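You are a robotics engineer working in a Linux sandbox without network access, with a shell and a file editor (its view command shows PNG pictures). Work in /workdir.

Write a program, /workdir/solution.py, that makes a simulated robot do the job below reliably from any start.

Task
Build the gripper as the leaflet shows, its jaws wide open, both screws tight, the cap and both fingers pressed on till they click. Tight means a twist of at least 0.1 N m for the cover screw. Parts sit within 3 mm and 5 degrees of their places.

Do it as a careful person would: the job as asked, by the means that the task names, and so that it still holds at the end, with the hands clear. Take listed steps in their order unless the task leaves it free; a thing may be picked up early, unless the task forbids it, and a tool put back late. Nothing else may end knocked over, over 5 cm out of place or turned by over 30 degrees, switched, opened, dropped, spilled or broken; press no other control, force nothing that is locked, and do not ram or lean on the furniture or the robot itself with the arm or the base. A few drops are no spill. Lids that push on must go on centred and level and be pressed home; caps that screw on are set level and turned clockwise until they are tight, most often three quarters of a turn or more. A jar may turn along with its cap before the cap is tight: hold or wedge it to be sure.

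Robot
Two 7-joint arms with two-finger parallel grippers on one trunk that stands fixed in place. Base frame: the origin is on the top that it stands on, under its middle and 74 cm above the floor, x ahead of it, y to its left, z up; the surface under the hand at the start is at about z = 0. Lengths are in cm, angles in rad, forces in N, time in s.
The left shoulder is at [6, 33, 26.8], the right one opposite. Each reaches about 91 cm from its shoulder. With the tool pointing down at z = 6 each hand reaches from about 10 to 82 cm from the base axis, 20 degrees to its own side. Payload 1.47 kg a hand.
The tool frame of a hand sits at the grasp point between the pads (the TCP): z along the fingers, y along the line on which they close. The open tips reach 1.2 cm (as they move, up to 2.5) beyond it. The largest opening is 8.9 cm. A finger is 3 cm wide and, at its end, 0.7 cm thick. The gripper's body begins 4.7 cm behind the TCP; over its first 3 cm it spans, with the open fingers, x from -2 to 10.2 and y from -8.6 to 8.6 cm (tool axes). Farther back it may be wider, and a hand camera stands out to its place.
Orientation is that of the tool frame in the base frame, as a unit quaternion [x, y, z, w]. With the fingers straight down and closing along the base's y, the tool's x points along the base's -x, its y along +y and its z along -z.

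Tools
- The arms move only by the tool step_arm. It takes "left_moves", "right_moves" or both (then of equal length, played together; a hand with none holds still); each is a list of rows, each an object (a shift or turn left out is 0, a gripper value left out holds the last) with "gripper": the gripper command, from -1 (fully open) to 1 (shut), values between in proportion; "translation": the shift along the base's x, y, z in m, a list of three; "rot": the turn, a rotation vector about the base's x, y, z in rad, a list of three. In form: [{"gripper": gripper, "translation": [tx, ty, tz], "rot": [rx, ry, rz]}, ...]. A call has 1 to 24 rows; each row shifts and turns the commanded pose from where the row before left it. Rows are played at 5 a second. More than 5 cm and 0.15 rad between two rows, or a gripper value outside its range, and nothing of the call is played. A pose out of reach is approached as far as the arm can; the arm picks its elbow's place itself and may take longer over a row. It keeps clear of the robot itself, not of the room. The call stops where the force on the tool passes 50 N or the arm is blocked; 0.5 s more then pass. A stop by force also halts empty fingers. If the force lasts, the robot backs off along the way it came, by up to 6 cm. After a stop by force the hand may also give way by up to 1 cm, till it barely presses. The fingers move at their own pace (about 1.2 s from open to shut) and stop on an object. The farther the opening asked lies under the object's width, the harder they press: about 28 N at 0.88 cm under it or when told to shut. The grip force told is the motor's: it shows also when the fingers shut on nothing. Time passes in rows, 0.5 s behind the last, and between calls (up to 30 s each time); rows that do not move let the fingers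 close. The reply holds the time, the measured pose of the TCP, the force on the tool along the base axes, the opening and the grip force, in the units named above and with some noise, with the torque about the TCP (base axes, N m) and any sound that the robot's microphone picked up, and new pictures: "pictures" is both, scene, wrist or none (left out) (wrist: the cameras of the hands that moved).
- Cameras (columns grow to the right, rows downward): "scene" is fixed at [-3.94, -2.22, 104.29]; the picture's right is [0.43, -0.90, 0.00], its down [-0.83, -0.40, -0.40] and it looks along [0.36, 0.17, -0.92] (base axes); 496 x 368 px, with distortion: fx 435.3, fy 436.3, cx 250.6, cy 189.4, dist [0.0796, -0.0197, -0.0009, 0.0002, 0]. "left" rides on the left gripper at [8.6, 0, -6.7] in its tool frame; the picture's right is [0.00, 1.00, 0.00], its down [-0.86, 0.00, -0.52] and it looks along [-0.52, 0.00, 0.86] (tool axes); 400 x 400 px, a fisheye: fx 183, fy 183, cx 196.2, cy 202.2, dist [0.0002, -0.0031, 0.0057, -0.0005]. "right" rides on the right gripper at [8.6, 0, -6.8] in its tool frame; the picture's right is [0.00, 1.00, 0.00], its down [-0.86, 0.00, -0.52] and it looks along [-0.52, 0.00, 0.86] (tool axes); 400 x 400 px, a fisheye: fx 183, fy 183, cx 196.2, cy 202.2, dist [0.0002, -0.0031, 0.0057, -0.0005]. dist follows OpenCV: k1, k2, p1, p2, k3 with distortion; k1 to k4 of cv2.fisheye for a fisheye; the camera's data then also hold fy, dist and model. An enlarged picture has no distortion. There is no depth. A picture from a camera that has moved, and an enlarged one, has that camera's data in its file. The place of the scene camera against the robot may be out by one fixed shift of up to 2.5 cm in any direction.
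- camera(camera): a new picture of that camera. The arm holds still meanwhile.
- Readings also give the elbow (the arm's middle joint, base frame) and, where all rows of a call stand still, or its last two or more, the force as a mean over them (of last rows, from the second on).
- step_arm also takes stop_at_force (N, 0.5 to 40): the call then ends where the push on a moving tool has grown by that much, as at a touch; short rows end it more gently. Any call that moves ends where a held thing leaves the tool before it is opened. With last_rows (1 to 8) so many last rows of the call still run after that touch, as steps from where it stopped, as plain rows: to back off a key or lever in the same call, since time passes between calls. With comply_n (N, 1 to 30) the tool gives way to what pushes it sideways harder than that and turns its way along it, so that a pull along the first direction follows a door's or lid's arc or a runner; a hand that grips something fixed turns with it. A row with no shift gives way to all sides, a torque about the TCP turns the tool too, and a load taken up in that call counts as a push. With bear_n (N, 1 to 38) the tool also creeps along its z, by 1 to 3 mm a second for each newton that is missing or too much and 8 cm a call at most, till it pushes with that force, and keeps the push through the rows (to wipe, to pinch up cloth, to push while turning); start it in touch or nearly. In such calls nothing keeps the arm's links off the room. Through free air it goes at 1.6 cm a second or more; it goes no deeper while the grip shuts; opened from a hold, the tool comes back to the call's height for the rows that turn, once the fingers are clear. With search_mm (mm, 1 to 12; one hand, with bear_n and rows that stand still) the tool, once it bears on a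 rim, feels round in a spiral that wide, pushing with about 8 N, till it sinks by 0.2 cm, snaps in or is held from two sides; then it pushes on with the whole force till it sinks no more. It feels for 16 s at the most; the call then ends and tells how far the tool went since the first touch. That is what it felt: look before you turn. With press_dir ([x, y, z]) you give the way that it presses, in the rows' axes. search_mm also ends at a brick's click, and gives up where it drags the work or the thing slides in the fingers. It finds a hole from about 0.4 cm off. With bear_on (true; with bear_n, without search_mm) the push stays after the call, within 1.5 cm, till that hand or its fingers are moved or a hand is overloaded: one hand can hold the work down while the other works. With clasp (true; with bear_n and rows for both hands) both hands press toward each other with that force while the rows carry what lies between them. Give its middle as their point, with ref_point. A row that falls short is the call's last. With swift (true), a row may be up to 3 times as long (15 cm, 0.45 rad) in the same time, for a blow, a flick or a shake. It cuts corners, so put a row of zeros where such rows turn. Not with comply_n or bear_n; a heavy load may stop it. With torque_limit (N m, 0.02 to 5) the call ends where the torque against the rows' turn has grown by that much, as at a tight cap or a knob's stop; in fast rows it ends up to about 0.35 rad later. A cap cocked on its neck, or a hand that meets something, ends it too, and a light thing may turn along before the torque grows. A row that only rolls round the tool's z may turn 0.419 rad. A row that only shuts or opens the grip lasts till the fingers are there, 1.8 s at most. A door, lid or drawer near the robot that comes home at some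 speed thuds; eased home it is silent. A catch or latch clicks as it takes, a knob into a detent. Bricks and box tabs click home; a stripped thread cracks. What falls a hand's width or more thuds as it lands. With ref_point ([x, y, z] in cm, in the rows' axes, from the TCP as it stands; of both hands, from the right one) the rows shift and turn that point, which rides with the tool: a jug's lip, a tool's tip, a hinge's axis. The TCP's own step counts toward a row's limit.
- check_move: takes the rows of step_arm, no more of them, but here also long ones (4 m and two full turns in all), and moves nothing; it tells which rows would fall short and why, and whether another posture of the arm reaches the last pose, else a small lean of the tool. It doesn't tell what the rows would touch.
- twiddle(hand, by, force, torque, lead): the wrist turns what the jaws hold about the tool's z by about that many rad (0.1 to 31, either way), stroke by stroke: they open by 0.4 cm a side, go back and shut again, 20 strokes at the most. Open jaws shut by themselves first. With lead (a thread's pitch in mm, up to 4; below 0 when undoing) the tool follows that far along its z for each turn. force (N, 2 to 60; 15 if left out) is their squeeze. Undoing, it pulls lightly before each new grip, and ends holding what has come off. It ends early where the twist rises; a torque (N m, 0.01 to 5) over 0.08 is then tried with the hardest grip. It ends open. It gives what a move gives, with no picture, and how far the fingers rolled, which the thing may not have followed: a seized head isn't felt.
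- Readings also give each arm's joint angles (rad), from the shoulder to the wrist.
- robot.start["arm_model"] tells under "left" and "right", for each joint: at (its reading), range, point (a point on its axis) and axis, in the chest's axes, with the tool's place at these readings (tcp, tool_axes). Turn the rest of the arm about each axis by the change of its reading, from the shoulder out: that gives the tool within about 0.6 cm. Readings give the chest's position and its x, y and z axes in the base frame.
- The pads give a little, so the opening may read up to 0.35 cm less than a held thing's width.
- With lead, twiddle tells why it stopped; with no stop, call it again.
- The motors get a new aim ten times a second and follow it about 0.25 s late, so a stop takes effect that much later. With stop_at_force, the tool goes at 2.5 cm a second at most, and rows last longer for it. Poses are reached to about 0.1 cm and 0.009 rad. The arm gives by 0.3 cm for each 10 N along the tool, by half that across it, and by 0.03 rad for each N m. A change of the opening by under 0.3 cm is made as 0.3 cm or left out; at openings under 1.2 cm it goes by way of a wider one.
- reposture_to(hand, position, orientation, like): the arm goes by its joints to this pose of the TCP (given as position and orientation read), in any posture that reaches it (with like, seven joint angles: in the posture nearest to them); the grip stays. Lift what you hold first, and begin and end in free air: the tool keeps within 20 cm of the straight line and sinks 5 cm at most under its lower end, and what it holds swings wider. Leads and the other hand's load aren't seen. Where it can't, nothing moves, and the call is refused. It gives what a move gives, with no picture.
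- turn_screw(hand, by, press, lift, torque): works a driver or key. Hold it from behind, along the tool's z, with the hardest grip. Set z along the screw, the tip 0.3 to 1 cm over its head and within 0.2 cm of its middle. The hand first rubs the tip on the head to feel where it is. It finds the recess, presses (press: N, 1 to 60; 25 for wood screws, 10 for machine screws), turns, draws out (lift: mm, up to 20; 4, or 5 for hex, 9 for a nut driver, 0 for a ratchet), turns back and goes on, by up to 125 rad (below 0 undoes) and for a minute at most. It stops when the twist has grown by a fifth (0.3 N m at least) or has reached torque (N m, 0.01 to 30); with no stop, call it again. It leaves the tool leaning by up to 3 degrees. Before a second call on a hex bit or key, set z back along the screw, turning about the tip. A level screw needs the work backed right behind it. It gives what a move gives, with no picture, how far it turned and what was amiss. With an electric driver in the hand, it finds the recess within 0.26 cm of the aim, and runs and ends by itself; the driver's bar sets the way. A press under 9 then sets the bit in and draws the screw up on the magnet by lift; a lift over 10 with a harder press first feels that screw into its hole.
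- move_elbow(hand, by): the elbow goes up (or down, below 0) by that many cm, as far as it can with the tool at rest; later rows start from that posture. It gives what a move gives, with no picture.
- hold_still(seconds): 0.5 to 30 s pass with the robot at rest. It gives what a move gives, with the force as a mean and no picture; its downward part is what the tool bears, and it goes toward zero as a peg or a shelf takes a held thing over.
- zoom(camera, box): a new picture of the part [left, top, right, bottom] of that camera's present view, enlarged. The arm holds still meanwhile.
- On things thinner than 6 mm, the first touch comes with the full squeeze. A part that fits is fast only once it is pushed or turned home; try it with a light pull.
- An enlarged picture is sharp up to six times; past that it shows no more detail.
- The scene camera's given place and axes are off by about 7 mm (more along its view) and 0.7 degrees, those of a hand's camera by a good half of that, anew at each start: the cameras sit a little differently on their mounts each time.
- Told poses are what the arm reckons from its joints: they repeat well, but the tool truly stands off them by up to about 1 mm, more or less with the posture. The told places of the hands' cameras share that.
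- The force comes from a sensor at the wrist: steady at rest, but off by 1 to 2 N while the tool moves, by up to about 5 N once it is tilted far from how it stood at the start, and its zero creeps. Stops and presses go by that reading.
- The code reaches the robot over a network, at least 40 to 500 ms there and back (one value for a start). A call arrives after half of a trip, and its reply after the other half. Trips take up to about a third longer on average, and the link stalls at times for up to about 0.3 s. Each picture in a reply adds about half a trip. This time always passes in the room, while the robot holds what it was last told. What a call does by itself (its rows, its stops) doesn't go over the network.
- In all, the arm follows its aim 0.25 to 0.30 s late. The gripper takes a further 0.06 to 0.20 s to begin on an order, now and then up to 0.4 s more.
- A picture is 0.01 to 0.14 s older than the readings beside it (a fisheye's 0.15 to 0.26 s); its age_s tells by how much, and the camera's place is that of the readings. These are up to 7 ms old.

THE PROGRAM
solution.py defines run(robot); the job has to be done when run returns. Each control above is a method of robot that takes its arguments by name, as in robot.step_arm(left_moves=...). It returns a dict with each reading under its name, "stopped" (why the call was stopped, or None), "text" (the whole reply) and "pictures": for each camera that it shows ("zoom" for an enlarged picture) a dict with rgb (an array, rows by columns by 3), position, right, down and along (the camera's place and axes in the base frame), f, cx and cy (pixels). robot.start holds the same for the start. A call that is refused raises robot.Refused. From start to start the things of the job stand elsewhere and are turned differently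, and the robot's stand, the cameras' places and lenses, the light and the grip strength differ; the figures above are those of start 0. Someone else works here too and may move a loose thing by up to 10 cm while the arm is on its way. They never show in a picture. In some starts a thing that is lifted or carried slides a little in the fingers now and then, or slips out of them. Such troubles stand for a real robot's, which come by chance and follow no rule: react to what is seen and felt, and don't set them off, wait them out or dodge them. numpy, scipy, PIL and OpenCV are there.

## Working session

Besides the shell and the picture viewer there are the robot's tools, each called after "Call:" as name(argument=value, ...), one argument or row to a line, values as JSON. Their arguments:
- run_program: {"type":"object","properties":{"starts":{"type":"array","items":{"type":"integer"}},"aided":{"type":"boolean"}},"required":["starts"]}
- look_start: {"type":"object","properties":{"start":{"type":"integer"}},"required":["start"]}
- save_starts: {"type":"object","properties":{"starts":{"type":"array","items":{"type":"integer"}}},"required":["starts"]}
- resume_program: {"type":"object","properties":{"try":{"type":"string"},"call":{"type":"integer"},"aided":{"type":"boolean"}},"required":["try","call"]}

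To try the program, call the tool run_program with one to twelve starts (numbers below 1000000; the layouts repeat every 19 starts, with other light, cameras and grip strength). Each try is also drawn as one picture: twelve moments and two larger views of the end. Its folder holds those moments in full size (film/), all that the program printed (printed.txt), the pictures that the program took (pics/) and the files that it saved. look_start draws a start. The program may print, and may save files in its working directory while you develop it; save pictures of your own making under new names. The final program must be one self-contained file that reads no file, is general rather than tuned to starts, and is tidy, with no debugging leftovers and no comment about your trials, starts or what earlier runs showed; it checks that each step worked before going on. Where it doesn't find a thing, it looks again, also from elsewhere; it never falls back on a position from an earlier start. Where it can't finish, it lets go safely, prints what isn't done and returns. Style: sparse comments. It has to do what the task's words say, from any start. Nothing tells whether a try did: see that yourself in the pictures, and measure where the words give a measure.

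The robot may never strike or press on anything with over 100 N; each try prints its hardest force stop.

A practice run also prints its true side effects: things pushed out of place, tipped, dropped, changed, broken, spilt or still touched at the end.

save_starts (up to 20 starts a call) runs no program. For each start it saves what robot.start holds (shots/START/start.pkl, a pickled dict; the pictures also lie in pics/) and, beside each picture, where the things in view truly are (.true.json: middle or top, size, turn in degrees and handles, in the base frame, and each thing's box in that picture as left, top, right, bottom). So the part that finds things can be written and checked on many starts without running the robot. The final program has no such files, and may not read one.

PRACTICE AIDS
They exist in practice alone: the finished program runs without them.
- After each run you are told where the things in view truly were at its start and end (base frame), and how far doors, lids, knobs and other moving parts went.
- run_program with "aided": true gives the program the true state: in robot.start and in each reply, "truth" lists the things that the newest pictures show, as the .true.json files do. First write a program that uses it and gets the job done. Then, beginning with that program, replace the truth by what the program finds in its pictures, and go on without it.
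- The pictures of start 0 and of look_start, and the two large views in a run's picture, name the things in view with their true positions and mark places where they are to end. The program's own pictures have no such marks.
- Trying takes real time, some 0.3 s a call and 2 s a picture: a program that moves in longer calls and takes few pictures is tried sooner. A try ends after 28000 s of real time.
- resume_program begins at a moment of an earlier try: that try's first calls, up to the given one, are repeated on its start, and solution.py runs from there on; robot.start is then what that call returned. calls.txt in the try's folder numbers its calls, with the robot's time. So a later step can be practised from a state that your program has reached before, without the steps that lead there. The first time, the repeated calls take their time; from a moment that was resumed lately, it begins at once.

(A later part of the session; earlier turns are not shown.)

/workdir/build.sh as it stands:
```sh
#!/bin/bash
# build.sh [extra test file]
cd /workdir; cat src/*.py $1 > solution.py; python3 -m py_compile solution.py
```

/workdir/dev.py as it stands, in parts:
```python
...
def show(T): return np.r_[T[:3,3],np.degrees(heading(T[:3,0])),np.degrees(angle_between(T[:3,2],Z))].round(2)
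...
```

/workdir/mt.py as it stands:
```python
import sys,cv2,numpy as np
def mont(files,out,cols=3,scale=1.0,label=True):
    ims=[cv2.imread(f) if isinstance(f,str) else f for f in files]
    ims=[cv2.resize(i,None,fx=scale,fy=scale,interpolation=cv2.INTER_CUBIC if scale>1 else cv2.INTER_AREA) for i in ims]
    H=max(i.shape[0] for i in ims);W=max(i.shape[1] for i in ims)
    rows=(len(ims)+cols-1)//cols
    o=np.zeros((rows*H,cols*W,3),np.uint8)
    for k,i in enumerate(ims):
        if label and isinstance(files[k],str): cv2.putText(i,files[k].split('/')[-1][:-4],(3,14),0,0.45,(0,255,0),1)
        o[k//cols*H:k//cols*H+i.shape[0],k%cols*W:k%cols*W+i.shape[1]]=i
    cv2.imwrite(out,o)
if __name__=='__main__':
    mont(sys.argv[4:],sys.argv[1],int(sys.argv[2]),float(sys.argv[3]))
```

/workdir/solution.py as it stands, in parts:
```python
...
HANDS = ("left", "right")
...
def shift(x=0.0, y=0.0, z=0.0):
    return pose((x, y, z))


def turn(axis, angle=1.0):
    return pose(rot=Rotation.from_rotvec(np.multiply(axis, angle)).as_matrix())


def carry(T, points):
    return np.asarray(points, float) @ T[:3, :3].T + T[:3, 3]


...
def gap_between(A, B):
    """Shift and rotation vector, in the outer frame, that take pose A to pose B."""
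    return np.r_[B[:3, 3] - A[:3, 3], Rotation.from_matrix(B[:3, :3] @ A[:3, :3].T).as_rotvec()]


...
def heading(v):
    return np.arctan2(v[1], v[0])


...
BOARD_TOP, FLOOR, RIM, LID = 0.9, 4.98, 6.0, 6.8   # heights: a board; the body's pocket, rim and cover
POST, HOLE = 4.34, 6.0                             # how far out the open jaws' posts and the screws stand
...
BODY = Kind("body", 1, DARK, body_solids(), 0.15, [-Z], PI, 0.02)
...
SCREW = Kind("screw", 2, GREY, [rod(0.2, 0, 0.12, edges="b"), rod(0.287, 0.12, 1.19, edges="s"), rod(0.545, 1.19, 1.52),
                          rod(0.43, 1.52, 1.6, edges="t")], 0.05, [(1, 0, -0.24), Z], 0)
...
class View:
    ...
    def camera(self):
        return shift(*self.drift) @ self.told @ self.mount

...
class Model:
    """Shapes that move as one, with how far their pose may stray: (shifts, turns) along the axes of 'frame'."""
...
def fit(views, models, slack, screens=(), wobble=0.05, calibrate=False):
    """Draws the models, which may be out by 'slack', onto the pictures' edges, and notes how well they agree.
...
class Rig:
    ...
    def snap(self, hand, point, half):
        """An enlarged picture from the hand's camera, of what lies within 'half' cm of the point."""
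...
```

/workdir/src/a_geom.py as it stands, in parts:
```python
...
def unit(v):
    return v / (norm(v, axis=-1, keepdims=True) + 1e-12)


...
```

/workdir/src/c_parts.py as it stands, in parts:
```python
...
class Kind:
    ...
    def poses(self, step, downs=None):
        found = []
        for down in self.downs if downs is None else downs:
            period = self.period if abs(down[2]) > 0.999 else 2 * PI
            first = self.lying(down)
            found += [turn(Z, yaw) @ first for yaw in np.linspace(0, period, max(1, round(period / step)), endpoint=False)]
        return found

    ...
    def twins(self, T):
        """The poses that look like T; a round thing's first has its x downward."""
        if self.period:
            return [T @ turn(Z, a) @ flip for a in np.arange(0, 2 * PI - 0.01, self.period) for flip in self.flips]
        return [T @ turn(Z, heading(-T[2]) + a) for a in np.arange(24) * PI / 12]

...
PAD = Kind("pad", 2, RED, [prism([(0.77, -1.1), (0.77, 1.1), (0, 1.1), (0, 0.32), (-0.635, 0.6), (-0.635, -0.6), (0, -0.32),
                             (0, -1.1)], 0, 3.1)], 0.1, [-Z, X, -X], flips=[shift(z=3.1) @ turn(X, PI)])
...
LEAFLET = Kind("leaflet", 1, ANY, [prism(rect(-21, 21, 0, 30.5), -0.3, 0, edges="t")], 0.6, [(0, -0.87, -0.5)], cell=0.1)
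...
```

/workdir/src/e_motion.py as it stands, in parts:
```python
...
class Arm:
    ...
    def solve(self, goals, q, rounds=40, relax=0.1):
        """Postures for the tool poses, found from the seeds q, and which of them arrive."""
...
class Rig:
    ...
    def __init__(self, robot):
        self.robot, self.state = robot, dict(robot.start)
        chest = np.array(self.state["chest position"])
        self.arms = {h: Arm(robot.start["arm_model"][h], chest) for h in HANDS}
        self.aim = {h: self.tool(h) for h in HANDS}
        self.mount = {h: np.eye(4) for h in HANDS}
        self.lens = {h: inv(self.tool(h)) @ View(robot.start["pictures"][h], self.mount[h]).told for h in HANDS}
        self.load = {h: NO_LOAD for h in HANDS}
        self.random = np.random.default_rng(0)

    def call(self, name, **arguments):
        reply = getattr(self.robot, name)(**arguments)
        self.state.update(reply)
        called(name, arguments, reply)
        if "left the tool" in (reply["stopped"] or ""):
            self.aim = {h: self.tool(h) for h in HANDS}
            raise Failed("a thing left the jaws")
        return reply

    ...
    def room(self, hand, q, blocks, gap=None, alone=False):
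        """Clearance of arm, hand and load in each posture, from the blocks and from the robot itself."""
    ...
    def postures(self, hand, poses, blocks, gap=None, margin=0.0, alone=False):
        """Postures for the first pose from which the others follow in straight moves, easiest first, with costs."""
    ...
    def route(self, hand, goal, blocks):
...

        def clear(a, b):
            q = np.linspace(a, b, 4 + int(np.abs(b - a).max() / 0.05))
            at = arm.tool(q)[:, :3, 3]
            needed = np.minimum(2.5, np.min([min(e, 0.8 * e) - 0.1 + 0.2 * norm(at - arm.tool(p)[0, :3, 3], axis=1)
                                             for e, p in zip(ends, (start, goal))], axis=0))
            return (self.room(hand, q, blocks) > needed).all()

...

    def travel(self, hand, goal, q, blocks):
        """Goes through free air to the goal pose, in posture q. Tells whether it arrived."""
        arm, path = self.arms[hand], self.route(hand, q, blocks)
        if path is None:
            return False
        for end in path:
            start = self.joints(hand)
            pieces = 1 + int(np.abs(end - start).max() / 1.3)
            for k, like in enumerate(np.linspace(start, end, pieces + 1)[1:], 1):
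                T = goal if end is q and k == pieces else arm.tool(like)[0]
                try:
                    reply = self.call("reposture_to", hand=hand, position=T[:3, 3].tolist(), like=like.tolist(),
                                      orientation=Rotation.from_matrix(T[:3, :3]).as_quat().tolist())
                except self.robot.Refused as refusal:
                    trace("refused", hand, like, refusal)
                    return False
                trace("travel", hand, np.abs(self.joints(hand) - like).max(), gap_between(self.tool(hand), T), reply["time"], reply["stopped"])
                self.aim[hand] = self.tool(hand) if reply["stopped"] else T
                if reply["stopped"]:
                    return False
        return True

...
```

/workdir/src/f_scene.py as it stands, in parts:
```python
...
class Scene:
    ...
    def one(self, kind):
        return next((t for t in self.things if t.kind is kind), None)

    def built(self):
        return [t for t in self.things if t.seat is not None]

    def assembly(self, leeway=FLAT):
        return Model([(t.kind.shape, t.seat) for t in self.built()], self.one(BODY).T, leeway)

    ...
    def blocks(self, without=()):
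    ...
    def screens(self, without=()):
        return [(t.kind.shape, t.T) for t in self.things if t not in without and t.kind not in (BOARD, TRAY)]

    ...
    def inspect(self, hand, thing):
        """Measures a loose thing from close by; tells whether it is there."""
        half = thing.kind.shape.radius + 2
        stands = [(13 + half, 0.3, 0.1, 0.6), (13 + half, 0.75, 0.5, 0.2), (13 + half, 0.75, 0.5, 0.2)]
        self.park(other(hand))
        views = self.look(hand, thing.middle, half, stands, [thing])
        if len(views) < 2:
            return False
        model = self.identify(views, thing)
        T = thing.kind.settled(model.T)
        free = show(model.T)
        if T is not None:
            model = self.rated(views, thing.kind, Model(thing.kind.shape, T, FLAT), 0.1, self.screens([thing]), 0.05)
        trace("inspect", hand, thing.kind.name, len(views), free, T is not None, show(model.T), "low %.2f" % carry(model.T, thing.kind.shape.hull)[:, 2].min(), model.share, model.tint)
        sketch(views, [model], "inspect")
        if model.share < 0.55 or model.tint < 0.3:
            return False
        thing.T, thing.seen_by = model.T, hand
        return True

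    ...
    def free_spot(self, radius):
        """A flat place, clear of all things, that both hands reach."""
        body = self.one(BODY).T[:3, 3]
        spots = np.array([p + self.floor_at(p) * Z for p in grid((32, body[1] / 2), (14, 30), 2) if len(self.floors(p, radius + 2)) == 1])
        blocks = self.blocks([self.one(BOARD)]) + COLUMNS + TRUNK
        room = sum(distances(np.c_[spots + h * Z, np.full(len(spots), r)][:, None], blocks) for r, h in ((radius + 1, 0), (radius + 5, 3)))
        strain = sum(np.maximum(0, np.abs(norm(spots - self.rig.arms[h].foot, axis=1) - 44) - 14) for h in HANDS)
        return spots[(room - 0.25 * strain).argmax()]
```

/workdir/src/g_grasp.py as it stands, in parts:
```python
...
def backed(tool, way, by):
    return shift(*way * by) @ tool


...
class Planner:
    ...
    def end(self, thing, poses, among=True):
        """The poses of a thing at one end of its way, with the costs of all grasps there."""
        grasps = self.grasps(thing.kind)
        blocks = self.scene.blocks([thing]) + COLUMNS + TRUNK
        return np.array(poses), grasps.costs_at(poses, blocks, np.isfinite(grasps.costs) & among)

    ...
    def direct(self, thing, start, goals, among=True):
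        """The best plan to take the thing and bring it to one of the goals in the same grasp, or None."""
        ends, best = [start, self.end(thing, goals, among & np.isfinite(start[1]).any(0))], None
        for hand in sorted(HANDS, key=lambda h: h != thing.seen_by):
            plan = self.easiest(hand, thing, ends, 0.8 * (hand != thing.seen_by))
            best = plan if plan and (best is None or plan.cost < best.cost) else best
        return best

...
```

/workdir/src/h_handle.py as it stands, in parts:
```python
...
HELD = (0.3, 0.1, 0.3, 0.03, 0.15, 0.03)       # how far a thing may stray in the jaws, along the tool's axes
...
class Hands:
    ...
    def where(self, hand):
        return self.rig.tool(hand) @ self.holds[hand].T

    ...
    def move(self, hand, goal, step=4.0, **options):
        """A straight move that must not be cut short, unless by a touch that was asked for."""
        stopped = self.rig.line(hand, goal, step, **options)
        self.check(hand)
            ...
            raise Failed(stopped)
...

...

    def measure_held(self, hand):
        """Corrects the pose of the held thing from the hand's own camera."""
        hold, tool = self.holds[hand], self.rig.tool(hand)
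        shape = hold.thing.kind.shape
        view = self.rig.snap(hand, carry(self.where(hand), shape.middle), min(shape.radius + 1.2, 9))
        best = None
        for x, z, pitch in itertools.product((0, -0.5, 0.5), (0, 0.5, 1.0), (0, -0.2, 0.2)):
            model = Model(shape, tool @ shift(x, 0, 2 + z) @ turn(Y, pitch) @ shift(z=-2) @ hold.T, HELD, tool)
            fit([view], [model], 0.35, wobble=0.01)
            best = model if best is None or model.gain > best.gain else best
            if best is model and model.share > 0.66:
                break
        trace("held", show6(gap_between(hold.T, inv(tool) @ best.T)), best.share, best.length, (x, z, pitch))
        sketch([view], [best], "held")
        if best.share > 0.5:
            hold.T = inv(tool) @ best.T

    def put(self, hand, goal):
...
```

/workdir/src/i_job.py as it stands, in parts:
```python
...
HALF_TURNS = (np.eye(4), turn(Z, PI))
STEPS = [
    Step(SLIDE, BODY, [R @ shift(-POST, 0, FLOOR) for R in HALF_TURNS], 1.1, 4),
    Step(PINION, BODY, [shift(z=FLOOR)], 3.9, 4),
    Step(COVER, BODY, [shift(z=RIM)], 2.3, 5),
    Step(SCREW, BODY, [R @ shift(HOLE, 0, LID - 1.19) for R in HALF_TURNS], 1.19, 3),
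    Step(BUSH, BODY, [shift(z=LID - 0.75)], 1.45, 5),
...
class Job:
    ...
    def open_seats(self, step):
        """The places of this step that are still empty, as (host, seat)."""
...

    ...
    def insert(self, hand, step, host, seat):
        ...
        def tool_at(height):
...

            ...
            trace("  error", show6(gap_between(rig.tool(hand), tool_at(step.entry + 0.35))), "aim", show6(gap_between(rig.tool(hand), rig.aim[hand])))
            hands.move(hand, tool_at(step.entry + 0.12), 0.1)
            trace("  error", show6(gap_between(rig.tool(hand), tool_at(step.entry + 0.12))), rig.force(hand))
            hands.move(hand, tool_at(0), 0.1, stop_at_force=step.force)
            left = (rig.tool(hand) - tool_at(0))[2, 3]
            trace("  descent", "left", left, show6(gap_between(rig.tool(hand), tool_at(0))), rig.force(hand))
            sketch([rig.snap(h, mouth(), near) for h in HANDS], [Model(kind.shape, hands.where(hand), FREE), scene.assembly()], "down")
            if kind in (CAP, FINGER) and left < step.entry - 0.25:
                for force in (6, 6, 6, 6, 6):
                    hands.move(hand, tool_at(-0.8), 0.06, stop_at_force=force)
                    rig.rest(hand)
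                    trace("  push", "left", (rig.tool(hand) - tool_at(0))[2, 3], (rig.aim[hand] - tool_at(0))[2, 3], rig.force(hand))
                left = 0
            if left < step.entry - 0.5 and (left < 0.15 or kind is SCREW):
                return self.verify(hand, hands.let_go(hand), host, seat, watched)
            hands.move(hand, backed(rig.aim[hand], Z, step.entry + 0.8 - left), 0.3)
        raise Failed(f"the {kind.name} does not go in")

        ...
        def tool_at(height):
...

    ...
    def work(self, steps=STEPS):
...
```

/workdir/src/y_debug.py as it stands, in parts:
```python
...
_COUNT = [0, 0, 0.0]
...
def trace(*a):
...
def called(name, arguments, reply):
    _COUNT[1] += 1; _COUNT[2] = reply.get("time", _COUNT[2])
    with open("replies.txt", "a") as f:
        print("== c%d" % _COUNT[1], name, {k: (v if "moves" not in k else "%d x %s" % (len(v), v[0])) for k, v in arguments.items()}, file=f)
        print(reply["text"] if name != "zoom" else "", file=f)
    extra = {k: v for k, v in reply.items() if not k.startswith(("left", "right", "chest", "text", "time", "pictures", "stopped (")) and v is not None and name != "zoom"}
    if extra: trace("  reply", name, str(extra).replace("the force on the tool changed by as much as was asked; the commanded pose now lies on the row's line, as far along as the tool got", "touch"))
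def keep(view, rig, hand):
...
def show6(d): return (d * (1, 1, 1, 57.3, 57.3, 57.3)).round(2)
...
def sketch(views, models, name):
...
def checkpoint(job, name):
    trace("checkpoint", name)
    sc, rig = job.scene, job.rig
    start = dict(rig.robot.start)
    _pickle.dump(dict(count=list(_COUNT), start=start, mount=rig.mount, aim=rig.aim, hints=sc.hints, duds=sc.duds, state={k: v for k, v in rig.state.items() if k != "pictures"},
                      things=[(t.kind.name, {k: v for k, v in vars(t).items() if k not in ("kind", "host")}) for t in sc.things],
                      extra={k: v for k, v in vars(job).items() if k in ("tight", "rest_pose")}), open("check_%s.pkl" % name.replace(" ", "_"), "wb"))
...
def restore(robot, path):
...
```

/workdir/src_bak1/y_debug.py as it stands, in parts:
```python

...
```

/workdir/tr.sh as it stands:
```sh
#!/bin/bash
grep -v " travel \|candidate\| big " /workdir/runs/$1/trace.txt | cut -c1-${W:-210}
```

View /workdir/start0/pics/000_scene.png

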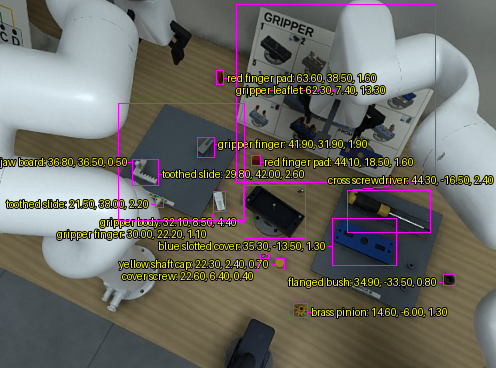

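```bash
cd /workdir && python3 - <<'E'
import re
def sub(f,a,b,n=1):
    s=open(f).read(); assert a in s,(f,a); open(f,'w').write(s.replace(a,b,n))
sub('src/i_job.py',"R @ shift(HOLE, 0, LID - 1.19) for R in HALF_TURNS], 1.19, 3)","R @ shift(HOLE, 0, LID - 0.62) for R in HALF_TURNS], 0.62, 3)")
sub('src/i_job.py',"if left < step.entry - 0.5 and (left < 0.15 or kind is SCREW):","if left < 0.15 or kind is SCREW and left < 0.4:")
sub('src/f_scene.py',"""        return Model([(t.kind.shape, t.seat) for t in self.built()], self.one(BODY).T, leeway)""",
"""        T = self.one(BODY).T
        return Model([(t.kind.shape, t.seat) for t in self.built()], shift(*T[:2, 3]) @ turn(Z, heading(T[:3, 0])), leeway)""")
sub('src/f_scene.py',"if model.share < 0.55 or model.tint < 0.3:","if model.share < 0.48 or model.tint < 0.3:")
sub('src/f_scene.py',"""        strain = sum(np.maximum(0, np.abs(norm(spots - self.rig.arms[h].foot, axis=1) - 44) - 14) for h in HANDS)
        return spots[(room - 0.25 * strain).argmax()]""","""        strain = sum(np.maximum(0, np.abs(norm(spots - self.rig.arms[h].foot, axis=1) - 44) - 14) for h in HANDS)
        return spots[(room - 0.25 * strain - 0.012 * (spots[:, 0] - 32) ** 2).argmax()]""")
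sub('src/h_handle.py',"""    def measure_held(self, hand):
        \"\"\"Corrects the pose of the held thing from the hand's own camera.\"\"\"
        hold, tool = self.holds[hand], self.rig.tool(hand)
        shape = hold.thing.kind.shape
        view = self.rig.snap(hand, carry(self.where(hand), shape.middle), min(shape.radius + 1.2, 9))
        best = None
        for x, z, pitch in itertools.product((0, -0.5, 0.5), (0, 0.5, 1.0), (0, -0.2, 0.2)):
            model = Model(shape, tool @ shift(x, 0, 2 + z) @ turn(Y, pitch) @ shift(z=-2) @ hold.T, HELD, tool)
            fit([view], [model], 0.35, wobble=0.01)
            best = model if best is None or model.gain > best.gain else best
            if best is model and model.share > 0.66:
                break
        trace("held", show6(gap_between(hold.T, inv(tool) @ best.T)), best.share, best.length, (x, z, pitch))
        sketch([view], [best], "held")
        if best.share > 0.5:
            hold.T = inv(tool) @ best.T
""","""    def measure_held(self, hand, views=()):
        \"\"\"Corrects the pose of the held thing, which may have slid, from the hand's camera and any further views.\"\"\"
        hold, tool = self.holds[hand], self.rig.tool(hand)
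        shape, before, found = hold.thing.kind.shape, self.where(hand), []
        views = views or [self.rig.snap(hand, carry(before, shape.middle), min(shape.radius + 1.2, 9))]
        for x, z, pitch in itertools.product((0, -0.5, 0.5), (0, 0.5, -0.5, 1.0), (0, -0.2, 0.2)):
            model = Model(shape, tool @ shift(x, 0, 2 + z) @ turn(Y, pitch) @ shift(z=-2) @ hold.T, HELD, tool)
            fit(views, [model], 0.35, self.scene.screens(), (0.01, 0.1)[:len(views)])
            slid = norm(carry(model.T, shape.middle) - carry(before, shape.middle))
            found.append((model.gain - 0.08 * slid * model.length, model))
            if model.share > 0.66 + 0.08 * slid:
                break
        best = max(found, key=lambda f: f[0])[1]
        trace("held", show6(gap_between(hold.T, inv(tool) @ best.T)), best.share, best.length, len(found))
        sketch(views, [best], "held")
        if best.share > 0.5:
            hold.T = inv(tool) @ best.T
""")
sub('src/y_debug.py','''    trace("checkpoint", name)
''','''    name = "%s_%d" % (name.replace(" ", "_"), _COUNT[1])
    trace("checkpoint", name)
''')
E
cat > res.sh <<'E'
#!/bin/bash
# res.sh RUN checkpoint [python statement] : builds a solution.py that resumes there
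cd /workdir
cat > xr.py <<F
def run(robot):
    job = restore(robot, "/workdir/runs/$1/check_$2.pkl")
    try:
        ${3:-job.work()}
        checkpoint(job, "end")
    except Failed as e:
        trace("FAILED", e); print(e)
F
./build.sh xr.py; grep "checkpoint $2" runs/$1/trace.txt | tail -1
E
./res.sh 013_start0 cover1 "job.tight=True; job.work()"
```

```text
c194 v77 t312 cpu44 checkpoint cover1
```

Call:
resume_program(
  try="013_start0",
  call=194,
)

```text
start 0: the program ran to its end; ended at 1070 s after 474 calls; force stops 0; side effects: none; picture: runs/015_start0/film.png
truly, at the start (base frame, cm): gripper body middle [32.1, 8.5, 4.4], turned -102.0 degrees; toothed slide middle [29.8, 42.0, 2.6], turned -90.0 degrees; red finger pad middle [44.1, 18.5, 1.6], turned -158.0 degrees; toothed slide middle [21.5, 38.0, 2.2], turned -11.0 degrees; red finger pad middle [63.6, 38.5, 1.6], turned 138.0 degrees; brass pinion middle [14.6, -6.0, 1.3], turned -56.0 degrees; blue slotted cover middle [35.3, -13.5, 1.3], turned -90.0 degrees; flanged bush middle [34.9, -33.5, 0.8], turned 73.0 degrees; gripper finger middle [30.0, 22.2, 1.1], turned -112.0 degrees; gripper finger middle [41.9, 31.9, 1.9], turned -12.0 degrees; yellow shaft cap middle [22.3, 2.4, 0.7], turned 144.0 degrees; cover screw middle [41.4, 5.0, 0.4], turned 129.0 degrees; cover screw middle [22.6, 6.4, 0.4], turned -37.0 degrees; gripper leaflet middle [62.3, 7.4, 13.3], turned -90.0 degrees; cross screwdriver middle [44.3, -16.5, 2.4], turned -90.0 degrees; jaw board middle [36.8, 36.5, 0.5], turned -90.0 degrees
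truly, at the end (base frame, cm): gripper body middle [32.1, 8.5, 4.4], turned -102.0 degrees; toothed slide middle [31.8, 6.7, 6.7], turned 78.0 degrees; red finger pad middle [31.5, 5.3, 11.1], turned 77.0 degrees; toothed slide middle [32.5, 10.2, 6.7], turned -102.0 degrees; red finger pad middle [63.6, 38.5, 1.6], turned 138.0 degrees; brass pinion middle [32.1, 8.5, 6.3], turned 7.0 degrees; blue slotted cover middle [32.1, 8.5, 6.5], turned -102.0 degrees; flanged bush middle [32.1, 8.5, 6.9], turned -56.0 degrees; gripper finger middle [31.3, 4.3, 9.4], turned 78.0 degrees; gripper finger middle [33.1, 12.7, 9.4], turned -102.0 degrees; yellow shaft cap middle [32.1, 8.5, 8.5], turned 51.0 degrees; cover screw middle [33.4, 14.3, 6.9], turned 81.0 degrees; cover screw middle [30.9, 2.6, 6.9], turned -75.0 degrees
no clear way
```

```bash
cd /workdir && W=200 ./tr.sh 015_start0 | grep -v "error\|last look\| down \|checkpoint\|identify" | awk '/verify cover/{p=1} p' | cut -d' ' -f1,2,4- | head -130
```

```text
c237 v91 cpu3 verify cover [-0.01 -0.01  0.02  0.42  0.12  0.1 ] 0.89 0.75 body [32.21  8.43  0.03 77.97  0.33]
c249 v94 cpu4 inspect right screw 3 [ 23.26   5.97   0.23 154.85  75.61] True [ 23.27   5.96   0.24 143.85  76.44] low -0.01 0.66 0.84
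c249 v94 cpu4 pick right screw cost 3.99 grasp [ -1.83   0.     2.99  -0.   105.  ] tool [ 21.27   7.42   2.72 143.85 178.56]
c256 v95 cpu5 closed right screw gap 1.07 width 1.09 [ 0.3 -0.1  0. ]
c259 v95 cpu5 refused right [ 0.68  0.16  0.06  2.29 -0.86 -0.16 -0.43] it found no way there; nothing moved
c262 v96 cpu5 held [-0.06 -0.01  0.09 -0.05  1.37 -0.18] 0.80 6.96 1
c263 v97 cpu5 compare held [ 0.02 -0.01  0.04  0.02  0.56  0.07] 0.81 6.71 body [-0.06 -0.   -0.02 -0.04 -0.11  0.27] 0.85 drift [ 0. -0.  0.]
c269 v99 cpu5 compare held [ 0.06 -0.01 -0.17 -0.05 -0.62 -0.17] 0.75 11.66 body [ 0.03 -0.01  0.   -0.05 -0.31 -0.27] 0.80 drift [ 0.23 -0.08 -0.  ]
c272 v101 cpu5 compare held [ 0.    0.04  0.04 -0.01  0.56 -0.04] 0.76 12.16 body [-0.03  0.04 -0.03  0.02 -0.12  0.18] 0.82 drift [ 0.07 -0.    0.03]
c274 v101 cpu5   descent left -0.01 [ 0.03  0.03  0.01 -0.17  0.13 -0.  ] [ 0.8  0.4 -0.3]
c281 v105 cpu6 verify screw [-0.01 -0.03 -0.15 -0.33  0.1  -0.  ] 0.76 0.80 body [32.15  8.43  0.   77.88  0.13]
c293 v108 cpu7 inspect left screw 3 [ 40.76   5.52   0.18 -62.04  75.08] True [ 40.76   5.53   0.19 -51.04  76.4 ] low -0.06 0.68 0.88
c293 v108 cpu7 pick left screw cost 4.36 grasp [ -1.83   0.     2.99  -0.   105.  ] tool [ 42.32   3.6    2.68 -51.04 178.6 ]
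c301 v109 cpu7 closed left screw gap 1.07 width 1.09 [0.  0.  0.7]
c308 v110 cpu7 held [0.06 0.12 0.21 0.56 2.88 1.73] 0.74 7.21 1
c309 v111 cpu8 compare held [ 0.   -0.01  0.05 -0.03  1.37 -0.1 ] 0.78 6.91 body [-0.21 -0.12  0.06 -0.11 -0.02  0.24] 0.86 drift [ 0.  0. -0.]
c314 v113 cpu8 compare held [-0.02  0.02 -0.08  0.11 -2.98  0.35] 0.71 10.61 body [-0.   -0.03  0.04 -0.22 -0.1  -0.01] 0.81 drift [-0.11 -0.24  0.08]
c317 v115 cpu8 compare held [-0.02 -0.   -0.02  0.16  0.5   0.54] 0.69 10.16 body [-0.07  0.1   0.01  0.02 -0.16 -0.4 ] 0.78 drift [-0.14 -0.19  0.06]
c319 v115 cpu8   descent left -0.01 [-0.04 -0.01  0.01  0.23 -0.22  0.  ] [0.5 0.7 0.9]
c326 v119 cpu8 verify screw [-0.02 -0.04 -0.16  0.2   0.93 -0.  ] 0.80 0.83 body [31.95  8.32  0.02 78.05  0.21]
c336 v122 cpu9 inspect right bush 3 [ 34.93 -33.54  -0.04  -1.36   1.83] True [ 34.9  -33.52  -0.05 163.66   0.04] low -0.05 0.72 0.95
c336 v122 cpu10 pick right bush cost 1.71 grasp [ -0.     0.     3.44 180.   180.  ] tool [ 34.9  -33.52   3.39 128.64 179.96]
c344 v123 cpu10 closed right bush gap 2.41 width 2.40 [0.1 0.3 0.2]
c350 v124 cpu10 held [ 0.05 -0.02  0.01 -0.05  2.31  0.  ] 0.73 17.81 1
c351 v125 cpu10 compare held [-0.04  0.    0.08  0.05 -0.2  -0.  ] 0.85 17.71 body [ 0.27  0.12  0.03 -0.07 -0.41 -0.25] 0.84 drift [ 0.  0. -0.]
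c356 v127 cpu11 compare held [ 0.06 -0.   -0.11  0.07  0.19 -0.  ] 0.81 19.61 body [-0.03 -0.01  0.05 -0.21 -0.46  0.13] 0.84 drift [ 0.18  0.17 -0.  ]
c359 v129 cpu11 compare held [ 0.08  0.03 -0.05  0.04  0.42 -0.  ] 0.74 18.81 body [-0.08 -0.01  0.   -0.17 -0.14  0.03] 0.78 drift [ 0.16  0.18 -0.01]
c361 v129 cpu11   descent left 0.11 [ 0.02  0.03 -0.11  0.04  0.4  -0.  ] [ 0.  -0.1  1.1]
c368 v133 cpu11 verify bush [-0.01 -0.02  0.02  0.26  0.17 -0.  ] 0.83 0.78 body [32.12  8.43  0.02 77.82  0.23]
c380 v136 cpu13 inspect right cap 3 [22.31  2.38 -0.01  0.7   0.04] True [ 22.31   2.38  -0.01 -54.59   0.01] low -0.01 0.68 0.98
c380 v136 cpu14 pick right cap cost 0.89 grasp [ -0.     0.     2.92 180.   180.  ] tool [ 22.31   2.38   2.91  56.91 179.99]
c390 v137 cpu14 closed right cap gap 2.20 width 2.20 [0.4 0.  0.8]
c397 v138 cpu14 held [-0.15  0.07  0.09 -0.17 -1.1   0.  ] 0.73 19.41 1
c398 v139 cpu14 compare held [-0.04 -0.02  0.02 -0.06 -0.1  -0.  ] 0.71 18.81 body [ 0.06  0.02  0.04 -0.12 -0.39 -0.09] 0.84 drift [-0. -0. -0.]
c402 v141 cpu15 compare held [ 0.24 -0.06 -0.17  0.37  1.33 -0.  ] 0.67 31.01 body [-0.02 -0.01  0.04 -0.21 -0.16  0.1 ] 0.81 drift [0.13 0.2  0.02]
c405 v143 cpu15 compare held [-0.02  0.03  0.    0.24 -0.14 -0.  ] 0.65 31.31 body [-0.04  0.    0.05 -0.23 -0.03 -0.  ] 0.78 drift [0.1  0.21 0.06]
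c407 v143 cpu15   descent left 0.04 [-0.02  0.03 -0.04 -0.07 -0.   -0.  ] [ 0.2 -0.1  0.4]
c410 v145 cpu15   reply step_arm {'stopped': "stopped in row 6 (right hand): touch", 'stopped in row 6 (right hand)': "touch"}
c411 v145 cpu15   push left 0.03 0.03 [ 0.4 -0.2  1.1]
c412 v145 cpu15   reply step_arm {'stopped': "stopped in row 6 (right hand): touch", 'stopped in row 6 (right hand)': "touch"}
c413 v145 cpu15   push left 0.03 0.03 [ 0.1 -0.4  1. ]
c414 v145 cpu15   reply step_arm {'stopped': "stopped in row 6 (right hand): touch", 'stopped in row 6 (right hand)': "touch"}
c415 v145 cpu15   push left 0.03 0.03 [ 0.  -0.3  1.1]
c416 v145 cpu15   reply step_arm {'stopped': "stopped in row 8 (right hand): touch", 'stopped in row 8 (right hand)': "touch"}
c417 v145 cpu15   push left 0.03 0.03 [ 0.3 -0.2  1. ]
c418 v145 cpu15   reply step_arm {'stopped': "stopped in row 6 (right hand): touch", 'stopped in row 6 (right hand)': "touch"}
c419 v145 cpu15   push left 0.03 0.03 [0.3 0.  0.7]
c424 v147 cpu15 verify cap [ 0.01 -0.02  0.02  0.29 -0.08 -0.  ] 0.70 0.81 body [32.14  8.43  0.05 77.81  0.3 ]
c434 v150 cpu17 inspect left finger 3 [ 39.53  32.28   1.83 108.87  89.95] True [ 39.53  32.28   1.83 108.54  89.98] low 0.82 0.72 0.88
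c434 v150 cpu17 pick left finger cost 2.62 grasp [  2.42  -0.     2.71 180.   120.  ] tool [ 42.17  31.7    4.25 -12.29 150.02]
c441 v151 cpu17 closed left finger gap 2.00 width 2.00 [0.1 0.6 2.1]
c447 v152 cpu18 held [ 0.11 -0.11 -0.13 -0.05 -0.02 -0.15] 0.75 23.61 1
c448 v153 cpu18 compare held [ 0.07 -0.02 -0.05  0.23  0.23 -0.01] 0.74 22.91 body [-0.15  0.08  0.02  0.02 -0.02  0.46] 0.70 drift [ 0. -0. -0.]
c448 v153 cpu18   host [-0.01  0.    0.    0.19  0.02  0.  ] 0.69 8.41
c450 v153 cpu18 refused right [0.69 0.72 0.12 0.95 0.31 1.86 0.83] it found no way there; nothing moved
c455 v155 cpu19 compare held [-0.07  0.04  0.07 -0.56 -0.4  -0.12] 0.73 53.11 body [ 0.03 -0.02  0.04 -0.16 -0.18 -0.52] 0.75 drift [-0.08  0.08  0.04]
c455 v155 cpu19   host [-0.02  0.01  0.01  0.15 -0.   -0.39] 0.61 15.81
c458 v157 cpu19 compare held [-0.03 -0.03  0.03  0.1   0.21  0.12] 0.74 45.61 body [-0.   -0.    0.07 -0.16 -0.21 -0.07] 0.79 drift [-0.03  0.07  0.1 ]
c458 v157 cpu19   host [-0.02  0.02  0.01  0.25 -0.48 -0.32] 0.67 10.81
c460 v157 cpu19   reply step_arm {'stopped': "stopped in row 15 (left hand): touch", 'stopped in row 15 (left hand)': "touch"}
c460 v157 cpu19   descent left 0.46 [-0.06 -0.03 -0.46  0.09  0.11  0.2 ] [0.3 0.2 3.2]
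c463 v159 cpu19   reply step_arm {'stopped': "stopped in row 7 (left hand): touch", 'stopped in row 7 (left hand)': "touch"}
c464 v159 cpu19   push left 0.41 0.41 [0.2 0.8 4.4]
c465 v159 cpu19   reply step_arm {'stopped': "stopped in row 7 (left hand): touch", 'heard': 'snap', 'stopped in row 7 (left hand)': "touch"}
c466 v159 cpu19   push left 0.33 0.33 [-0.2  1.3  2.5]
c467 v159 cpu19   reply step_arm {'stopped': "stopped in row 5 (left hand): touch", 'stopped in row 5 (left hand)': "touch"}
c468 v159 cpu19   push left 0.32 0.32 [0.5 0.8 2.5]
c469 v159 cpu19   reply step_arm {'stopped': "stopped in row 5 (left hand): touch", 'stopped in row 5 (left hand)': "touch"}
c470 v159 cpu19   push left 0.32 0.32 [0.7 0.7 2.7]
c471 v159 cpu19   reply step_arm {'stopped': "stopped in row 5 (left hand): touch", 'stopped in row 5 (left hand)': "touch"}
c472 v159 cpu19   push left 0.31 0.31 [0.6 0.7 2.7]
c477 v161 cpu20 verify finger [ 0.04  0.02  0.12  0.16  0.16 -0.2 ] 0.76 0.73 body [32.03  8.47  0.05 77.84  0.22]
c492 v164 cpu23 inspect left finger 3 [  31.61   23.54    1.67 -111.12  105.51] False [  31.61   23.54    1.67 -111.12  105.51] low -0.07 0.71 0.72
c492 v164 cpu46 pick left finger cost 1.13 grasp [  2.27  -0.     0.5  180.    90.  ] tool [  30.98   22.59    3.7  -141.42  162.18]
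c499 v165 cpu46 closed left finger gap 2.00 width 2.00 [0.4 0.2 1.5]
c505 v166 cpu47 held [-0.07  0.1  -0.03 -0.22 -0.04 -0.2 ] 0.83 30.31 1
c514 v169 cpu47 handover [0.13 0.06 0.05 0.77 0.16 0.25] 0.71 101.21
c519 v169 cpu47 closed right finger gap 1.80 width 1.80 [0.  0.3 0.1]
c526 v170 cpu47 held [-0.05 -0.04  0.12 -0.27  0.37 -0.57] 0.77 21.61 1
c527 v171 cpu47 compare held [ 0.02  0.    0.03 -0.05  1.03  0.04] 0.81 21.71 body [ 0.16 -0.05 -0.   -0.09 -0.15 -0.15] 0.84 drift [0. 0. 0.]
c527 v171 cpu47   host [ 0.01  0.01  0.01 -0.   -0.14  0.18] 0.79 11.21
c531 v173 cpu48 compare held [-0.02  0.01 -0.06 -0.27 -0.6   0.43] 0.70 48.11 body [-0.01  0.01 -0.04 -0.12 -0.15  0.14] 0.77 drift [0.36 0.14 0.  ]
c531 v173 cpu48   host [ 0.01 -0.    0.01  0.05 -0.05 -0.1 ] 0.77 17.21
c534 v175 cpu48 compare held [ 0.01 -0.04 -0.08  0.12 -0.26  0.3 ] 0.76 43.91 body [-0.    0.    0.03 -0.14 -0.07  0.05] 0.74 drift [0.41 0.16 0.1 ]
c534 v175 cpu49   host [ 0.01 -0.01  0.01  0.14 -0.01  0.24] 0.74 9.51
c536 v175 cpu49   descent left 0.18 [-0.04 -0.01 -0.18 -0.13 -0.32  0.02] [-0.4 -0.8  4.7]
c539 v177 cpu49   reply step_arm {'stopped': "stopped in row 7 (right hand): touch", 'stopped in row 7 (right hand)': "touch"}
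c540 v177 cpu49   push left 0.19 0.19 [0.2 0.2 1.3]
c541 v177 cpu49   reply step_arm {'stopped': "stopped in row 6 (right hand): touch", 'stopped in row 6 (right hand)': "touch"}
c542 v177 cpu49   push left 0.19 0.19 [0.3 0.3 1. ]
c543 v177 cpu49   reply step_arm {'stopped': "stopped in row 8 (right hand): touch", 'stopped in row 8 (right hand)': "touch"}
c544 v177 cpu49   push left 0.19 0.19 [0.4 0.2 1.1]
c545 v177 cpu49   reply step_arm {'stopped': "stopped in row 6 (right hand): touch", 'stopped in row 6 (right hand)': "touch"}
c546 v177 cpu49   push left 0.19 0.19 [0.  0.2 1. ]
c547 v177 cpu49   reply step_arm {'stopped': "stopped in row 8 (right hand): touch", 'stopped in row 8 (right hand)': "touch"}
c548 v177 cpu49   push left 0.19 0.19 [0.3 0.1 1.2]
c553 v179 cpu49 verify finger [ 0.04 -0.02  0.14 -0.03  0.03  0.17] 0.77 0.74 body [32.13  8.38 -0.05 77.7   0.34]
c563 v182 cpu50 inspect left pad 3 [  44.05   18.45   -0.11 -158.06    0.2 ] True [  44.05   18.45   -0.11 -158.07    0.11] low -0.11 0.87 0.90
c563 v182 cpu51 pick left pad cost 0.17 grasp [  0.38   0.     3.72 180.   180.  ] tool [ 43.69  18.3    3.61  21.93 179.89]
c571 v183 cpu51 closed left pad gap 2.20 width 2.20 [0.3 0.5 1.4]
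c576 v184 cpu51 held [ 0.2   0.16 -0.01  0.11 -1.53  0.23] 0.85 18.81 1
c577 v185 cpu51 compare held [ 0.03 -0.01 -0.04 -0.01 -0.55  0.03] 0.85 18.91 body [-0.15  0.03 -0.04 -0.04 -0.13  0.04] 0.82 drift [-0.  0.  0.]
c577 v185 cpu52   host [-0.01  0.01  0.01  0.13  0.11  0.29] 0.83 31.21
c581 v187 cpu52 compare held [ 0.1   0.03 -0.01 -0.18  0.87  0.35] 0.76 28.01 body [-0.03 -0.08 -0.04 -0.24 -0.19  0.1 ] 0.80 drift [-0.22 -0.1  -0.05]
c581 v187 cpu52   host [-0.01 -0.    0.01  0.13  0.23  0.17] 0.78 69.11
c584 v189 cpu53 compare held [-0.11 -0.   -0.02  0.12 -0.91 -0.47] 0.81 24.81 body [ 0.    0.04 -0.03 -0.32 -0.05  0.04] 0.75 drift [-0.13 -0.1   0.04]
c584 v189 cpu53   host [ 0.01  0.01 -0.02  0.09 -0.14 -0.18] 0.81 62.71
c586 v189 cpu53   reply step_arm {'stopped': "stopped in row 5 (left hand): touch", 'stopped in row 5 (left hand)': "touch"}
c586 v189 cpu53   descent left 2.14 [-0.07  0.05 -2.14 -0.09  0.26 -0.32] [0.5 0.8 1.6]
c592 v193 cpu53 compare held [ 0.05  0.03 -0.06  0.01 -0.29 -0.3 ] 0.78 26.31 body [-0.03 -0.01  0.02 -0.2   0.06  0.06] 0.75 drift [-0.15 -0.11  0.09]
c592 v193 cpu53   host [ 0.02  0.01 -0.01  0.1  -0.21 -0.44] 0.79 62.11
c594 v193 cpu53   descent left 0.03 [-0.04  0.02 -0.03 -0.1  -0.05 -0.01] [-0.1  0.8  2. ]
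c601 v197 cpu54 verify pad [-0.02 -0.06 -0.04 -0.54  1.27 -0.67] 0.87 0.76 body [31.95  8.39 -0.07 77.89  0.22]
c616 v200 cpu55 inspect left pad 3 [ 63.53  38.36  -0.13 138.2    0.45] True [ 63.53  38.37  -0.13 138.19   0.22] low -0.13 0.87 0.93
c616 v200 cpu55 pick left pad cost 0.37 grasp [  0.38   0.     3.72 180.   180.  ] tool [ 63.23  38.63   3.59 -41.81 179.78]
c617 v200 cpu56 RETRY no clear way
c632 v203 cpu57 inspect left pad 3 [ 63.52  38.39  -0.11 138.32   0.19] True [ 63.52  38.39  -0.11 138.32   0.11] low -0.11 0.87 0.92
c632 v203 cpu58 pick left pad cost 0.42 grasp [  0.38   0.     3.72 180.   180.  ] tool [ 63.22  38.65   3.61 -41.68 179.89]
c633 v203 cpu58 RETRY no clear way
c648 v206 cpu60 inspect left pad 3 [ 63.52  38.35  -0.09 138.24   0.33] True [ 63.51  38.35  -0.09 138.21   0.13] low -0.10 0.89 0.93
c648 v206 cpu60 pick left pad cost 0.28 grasp [  0.38   0.     3.72 180.   180.  ] tool [ 63.21  38.61   3.62 -41.79 179.87]
c649 v206 cpu60 RETRY no clear way
c664 v209 cpu61 inspect left pad 3 [ 63.52  38.4   -0.1  138.32   0.21] True [ 63.52  38.4   -0.11 138.32   0.12] low -0.11 0.87 0.91
c664 v209 cpu62 pick left pad cost 0.42 grasp [  0.38   0.     3.72 180.   180.  ] tool [ 63.23  38.66   3.61 -41.68 179.88]
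c665 v209 cpu63 RETRY no clear way
c666 v209 cpu63 FAILED no clear way
```

View /workdir/runs/015_start0/film.png

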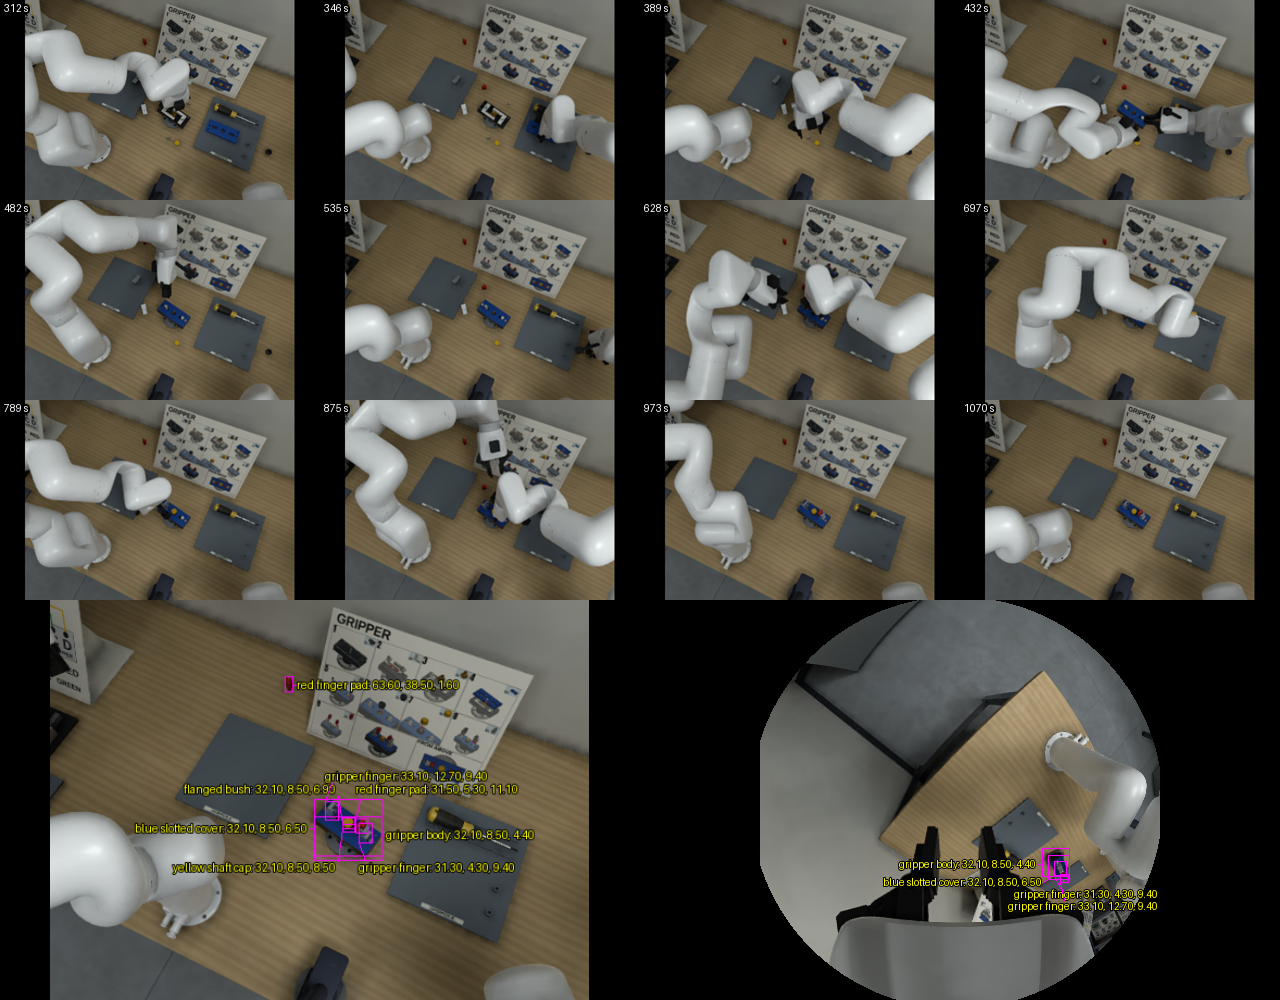

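```bash
cd /workdir && grep checkpoint runs/015_start0/trace.txt | cut -d' ' -f6 | tr '\n' ' '; cat > off.py <<'E'
from dev import *
class Fake:
    class Refused(Exception): pass
    def __init__(s): s.start=None
def load(run,name):
    return restore(Fake(),'/workdir/runs/%s/check_%s.pkl'%(run,name))
E
cat > t6.py <<'E'
from off import *
import sys
job=load('015_start0',sys.argv[1]); rig,sc,pl=job.rig,job.scene,job.hands.planner
print(show(sc.one(LEAFLET).T)); t=[t for t in sc.things if t.kind is PAD and t.seat is None][0]; print(show(t.T))
t.seen_by='left'
step=STEPS[-1]; goals=[T for host, seat in job.open_seats(step) for T in step.kind.twins(host.T @ seat)]
plan=pl.direct(t,pl.end(t,t.kind.twins(t.T)),goals); tool=plan.poses[0]@plan.grasp; print(plan.hand,show(tool))
for gap in (None,3.3):
  for alone in (True,False):
    print(gap,alone,rig.gap('left'),rig.postures('left',[backed(tool,Z,6),tool],sc.blocks(),gap,alone=alone))
q=rig.postures('left',[backed(tool,Z,6),tool],sc.blocks([t]),3.3,alone=True)[0][1]
for b in sc.blocks()[:4]: print(b[0][:3,3],b[1],rig.room('left',q[None],[b],3.3))
E
python3 t6.py $(grep checkpoint runs/015_start0/trace.txt | tail -1 | cut -d' ' -f6)
```

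```text
cover1_194 screw2_238 screw1_283 bush1_328 cap1_369 finger2_425 finger1_479 pad2_554 pad1_603 pad1_619 pad1_634 pad1_650 [ 53.17   7.39   0.04 -90.2   60.17]
[ 63.51  38.35  -0.09 138.21   0.13]
left [ 63.21  38.61   3.62 -41.79 179.87]
None True 3.28 [(np.float64(0.3362600964966653), array([-0.088,  0.494, -0.012,  1.768,  0.009,  0.879, -0.834]))]
None False 3.28 [(np.float64(0.3362600964966653), array([-0.088,  0.494, -0.012,  1.768,  0.009,  0.879, -0.834]))]
3.3 True 3.28 [(np.float64(0.3362600964966653), array([-0.088,  0.494, -0.012,  1.768,  0.009,  0.879, -0.834]))]
3.3 False 3.28 [(np.float64(0.3362600964966653), array([-0.088,  0.494, -0.012,  1.768,  0.009,  0.879, -0.834]))]
[69.423  7.336 12.042] [21.    3.25 12.  ] [2.624]
[62.924  7.359  5.542] [21.    3.25  5.5 ] [4.]
[111.587   0.     50.   ] [ 38.413 150.     50.   ] [1.637]
[ 55.    107.696  13.5  ] [35.    42.304 13.5  ] [4.]
```

```bash
cd /workdir && cat > ed.py <<'E'
def sub(f,a,b,n=1):
    f='/workdir/src/'+f; s=open(f).read(); assert a in s,(f,a); open(f,'w').write(s.replace(a,b,n))
def between(f,a,b,new):
    f='/workdir/src/'+f; s=open(f).read(); i=s.index(a); j=s.index(b,i) if b else len(s); open(f,'w').write(s[:i]+new+s[j:])
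E
python3 - <<'E'
from ed import *
between('e_motion.py',"        def clear(a, b):","    def travel(",'''        def clear(a, b, margin):
            q = np.linspace(a, b, 4 + int(np.abs(b - a).max() / 0.05))
            at = arm.tool(q)[:, :3, 3]
            needed = np.minimum(margin, np.min([min(e, 0.8 * e) - 0.1 + 0.08 * margin * norm(at - arm.tool(p)[0, :3, 3], axis=1)
                                                for e, p in zip(ends, (start, goal))], axis=0))
            return (self.room(hand, q, blocks) > needed).all()

        def withdrawn(q, rise, inward):
            T = arm.tool(q)[0]
            return arm.solve(shift(*rise * (Z + inward * unit((arm.foot - T[:3, 3]) * (1, 1, 0)))) @ T, [q], 12)[0][0]

        if clear(start, goal, 2.5):
            return [goal]
        for attempt in range(100):
            rise, inward = (5, 10, 16, 22)[attempt % 4], (0, 0.5)[attempt // 4 % 2]
            path = [withdrawn(start, rise, inward), withdrawn(goal, rise, inward), goal]
            if attempt % 50 >= 8:
                between = (path[0] + path[1]) / 2 + self.random.normal(0, 0.2 + 0.012 * (attempt % 50), 7)
                path.insert(1, between.clip(*arm.limits.T))
            if all(clear(a, b, 2.5 if attempt < 50 else 1.2) for a, b in zip([start] + path, path)):
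                return path
        return None

''')
sub('e_motion.py','''        called(name, arguments, reply)
''','''        self.heard += reply.get("heard") or ""
        called(name, arguments, reply)
''')
sub('e_motion.py','''        self.random = np.random.default_rng(0)
''','''        self.random, self.heard = np.random.default_rng(0), ""
''')
between('i_job.py',"                for force in (6, 6, 6, 6, 6):","                left = 0\n",'''                rig.heard = ""
                for force in (8, 12, 16, 20, 25, 30):
                    hands.move(hand, tool_at(-1.3), 0.08, stop_at_force=force)
                    trace("  push", force, "left", (rig.tool(hand) - tool_at(0))[2, 3], rig.force(hand), rig.heard)
                    if rig.heard:
                        break
''')
E
sed -i 's/"  reply", name, str(extra)/"  reply", name, str({k: v for k, v in extra.items() if not k.startswith("stopped in")})/' src/y_debug.py
./res.sh 015_start0 bush1_328 "job.tight=False; job.work()"
```

```text
c328 v119 t513 cpu8 checkpoint bush1_328
```

```bash
cd /workdir && head -3 runs/015_start0/calls.txt | cut -c1-150; wc -l runs/015_start0/calls.txt; grep -n "51[0-9]\.[0-9] s\|51[0-9] s" runs/015_start0/calls.txt | cut -c1-150 | head; grep -c refused runs/015_start0/trace.txt; grep -A1 "^== c32[78] " runs/015_start0/replies.txt | cut -c1-100
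```

```text
1 2.2 s reposture_to
2 4.7 s reposture_to
3 5.1 s zoom
666 runs/015_start0/calls.txt
327:327 510.9 s reposture_to
328:328 513.1 s reposture_to
329:329 515.6 s reposture_to
330:330 518.8 s reposture_to
331:331 519.1 s zoom
2
== c327 reposture_to {'hand': 'right', 'position': [50.00080456932583, -31.040251999357814, 31.74024
time: 510.9
--
== c328 reposture_to {'hand': 'right', 'position': [25.881518984661263, -58.066461108079466, 42.0], 
time: 513.1
```

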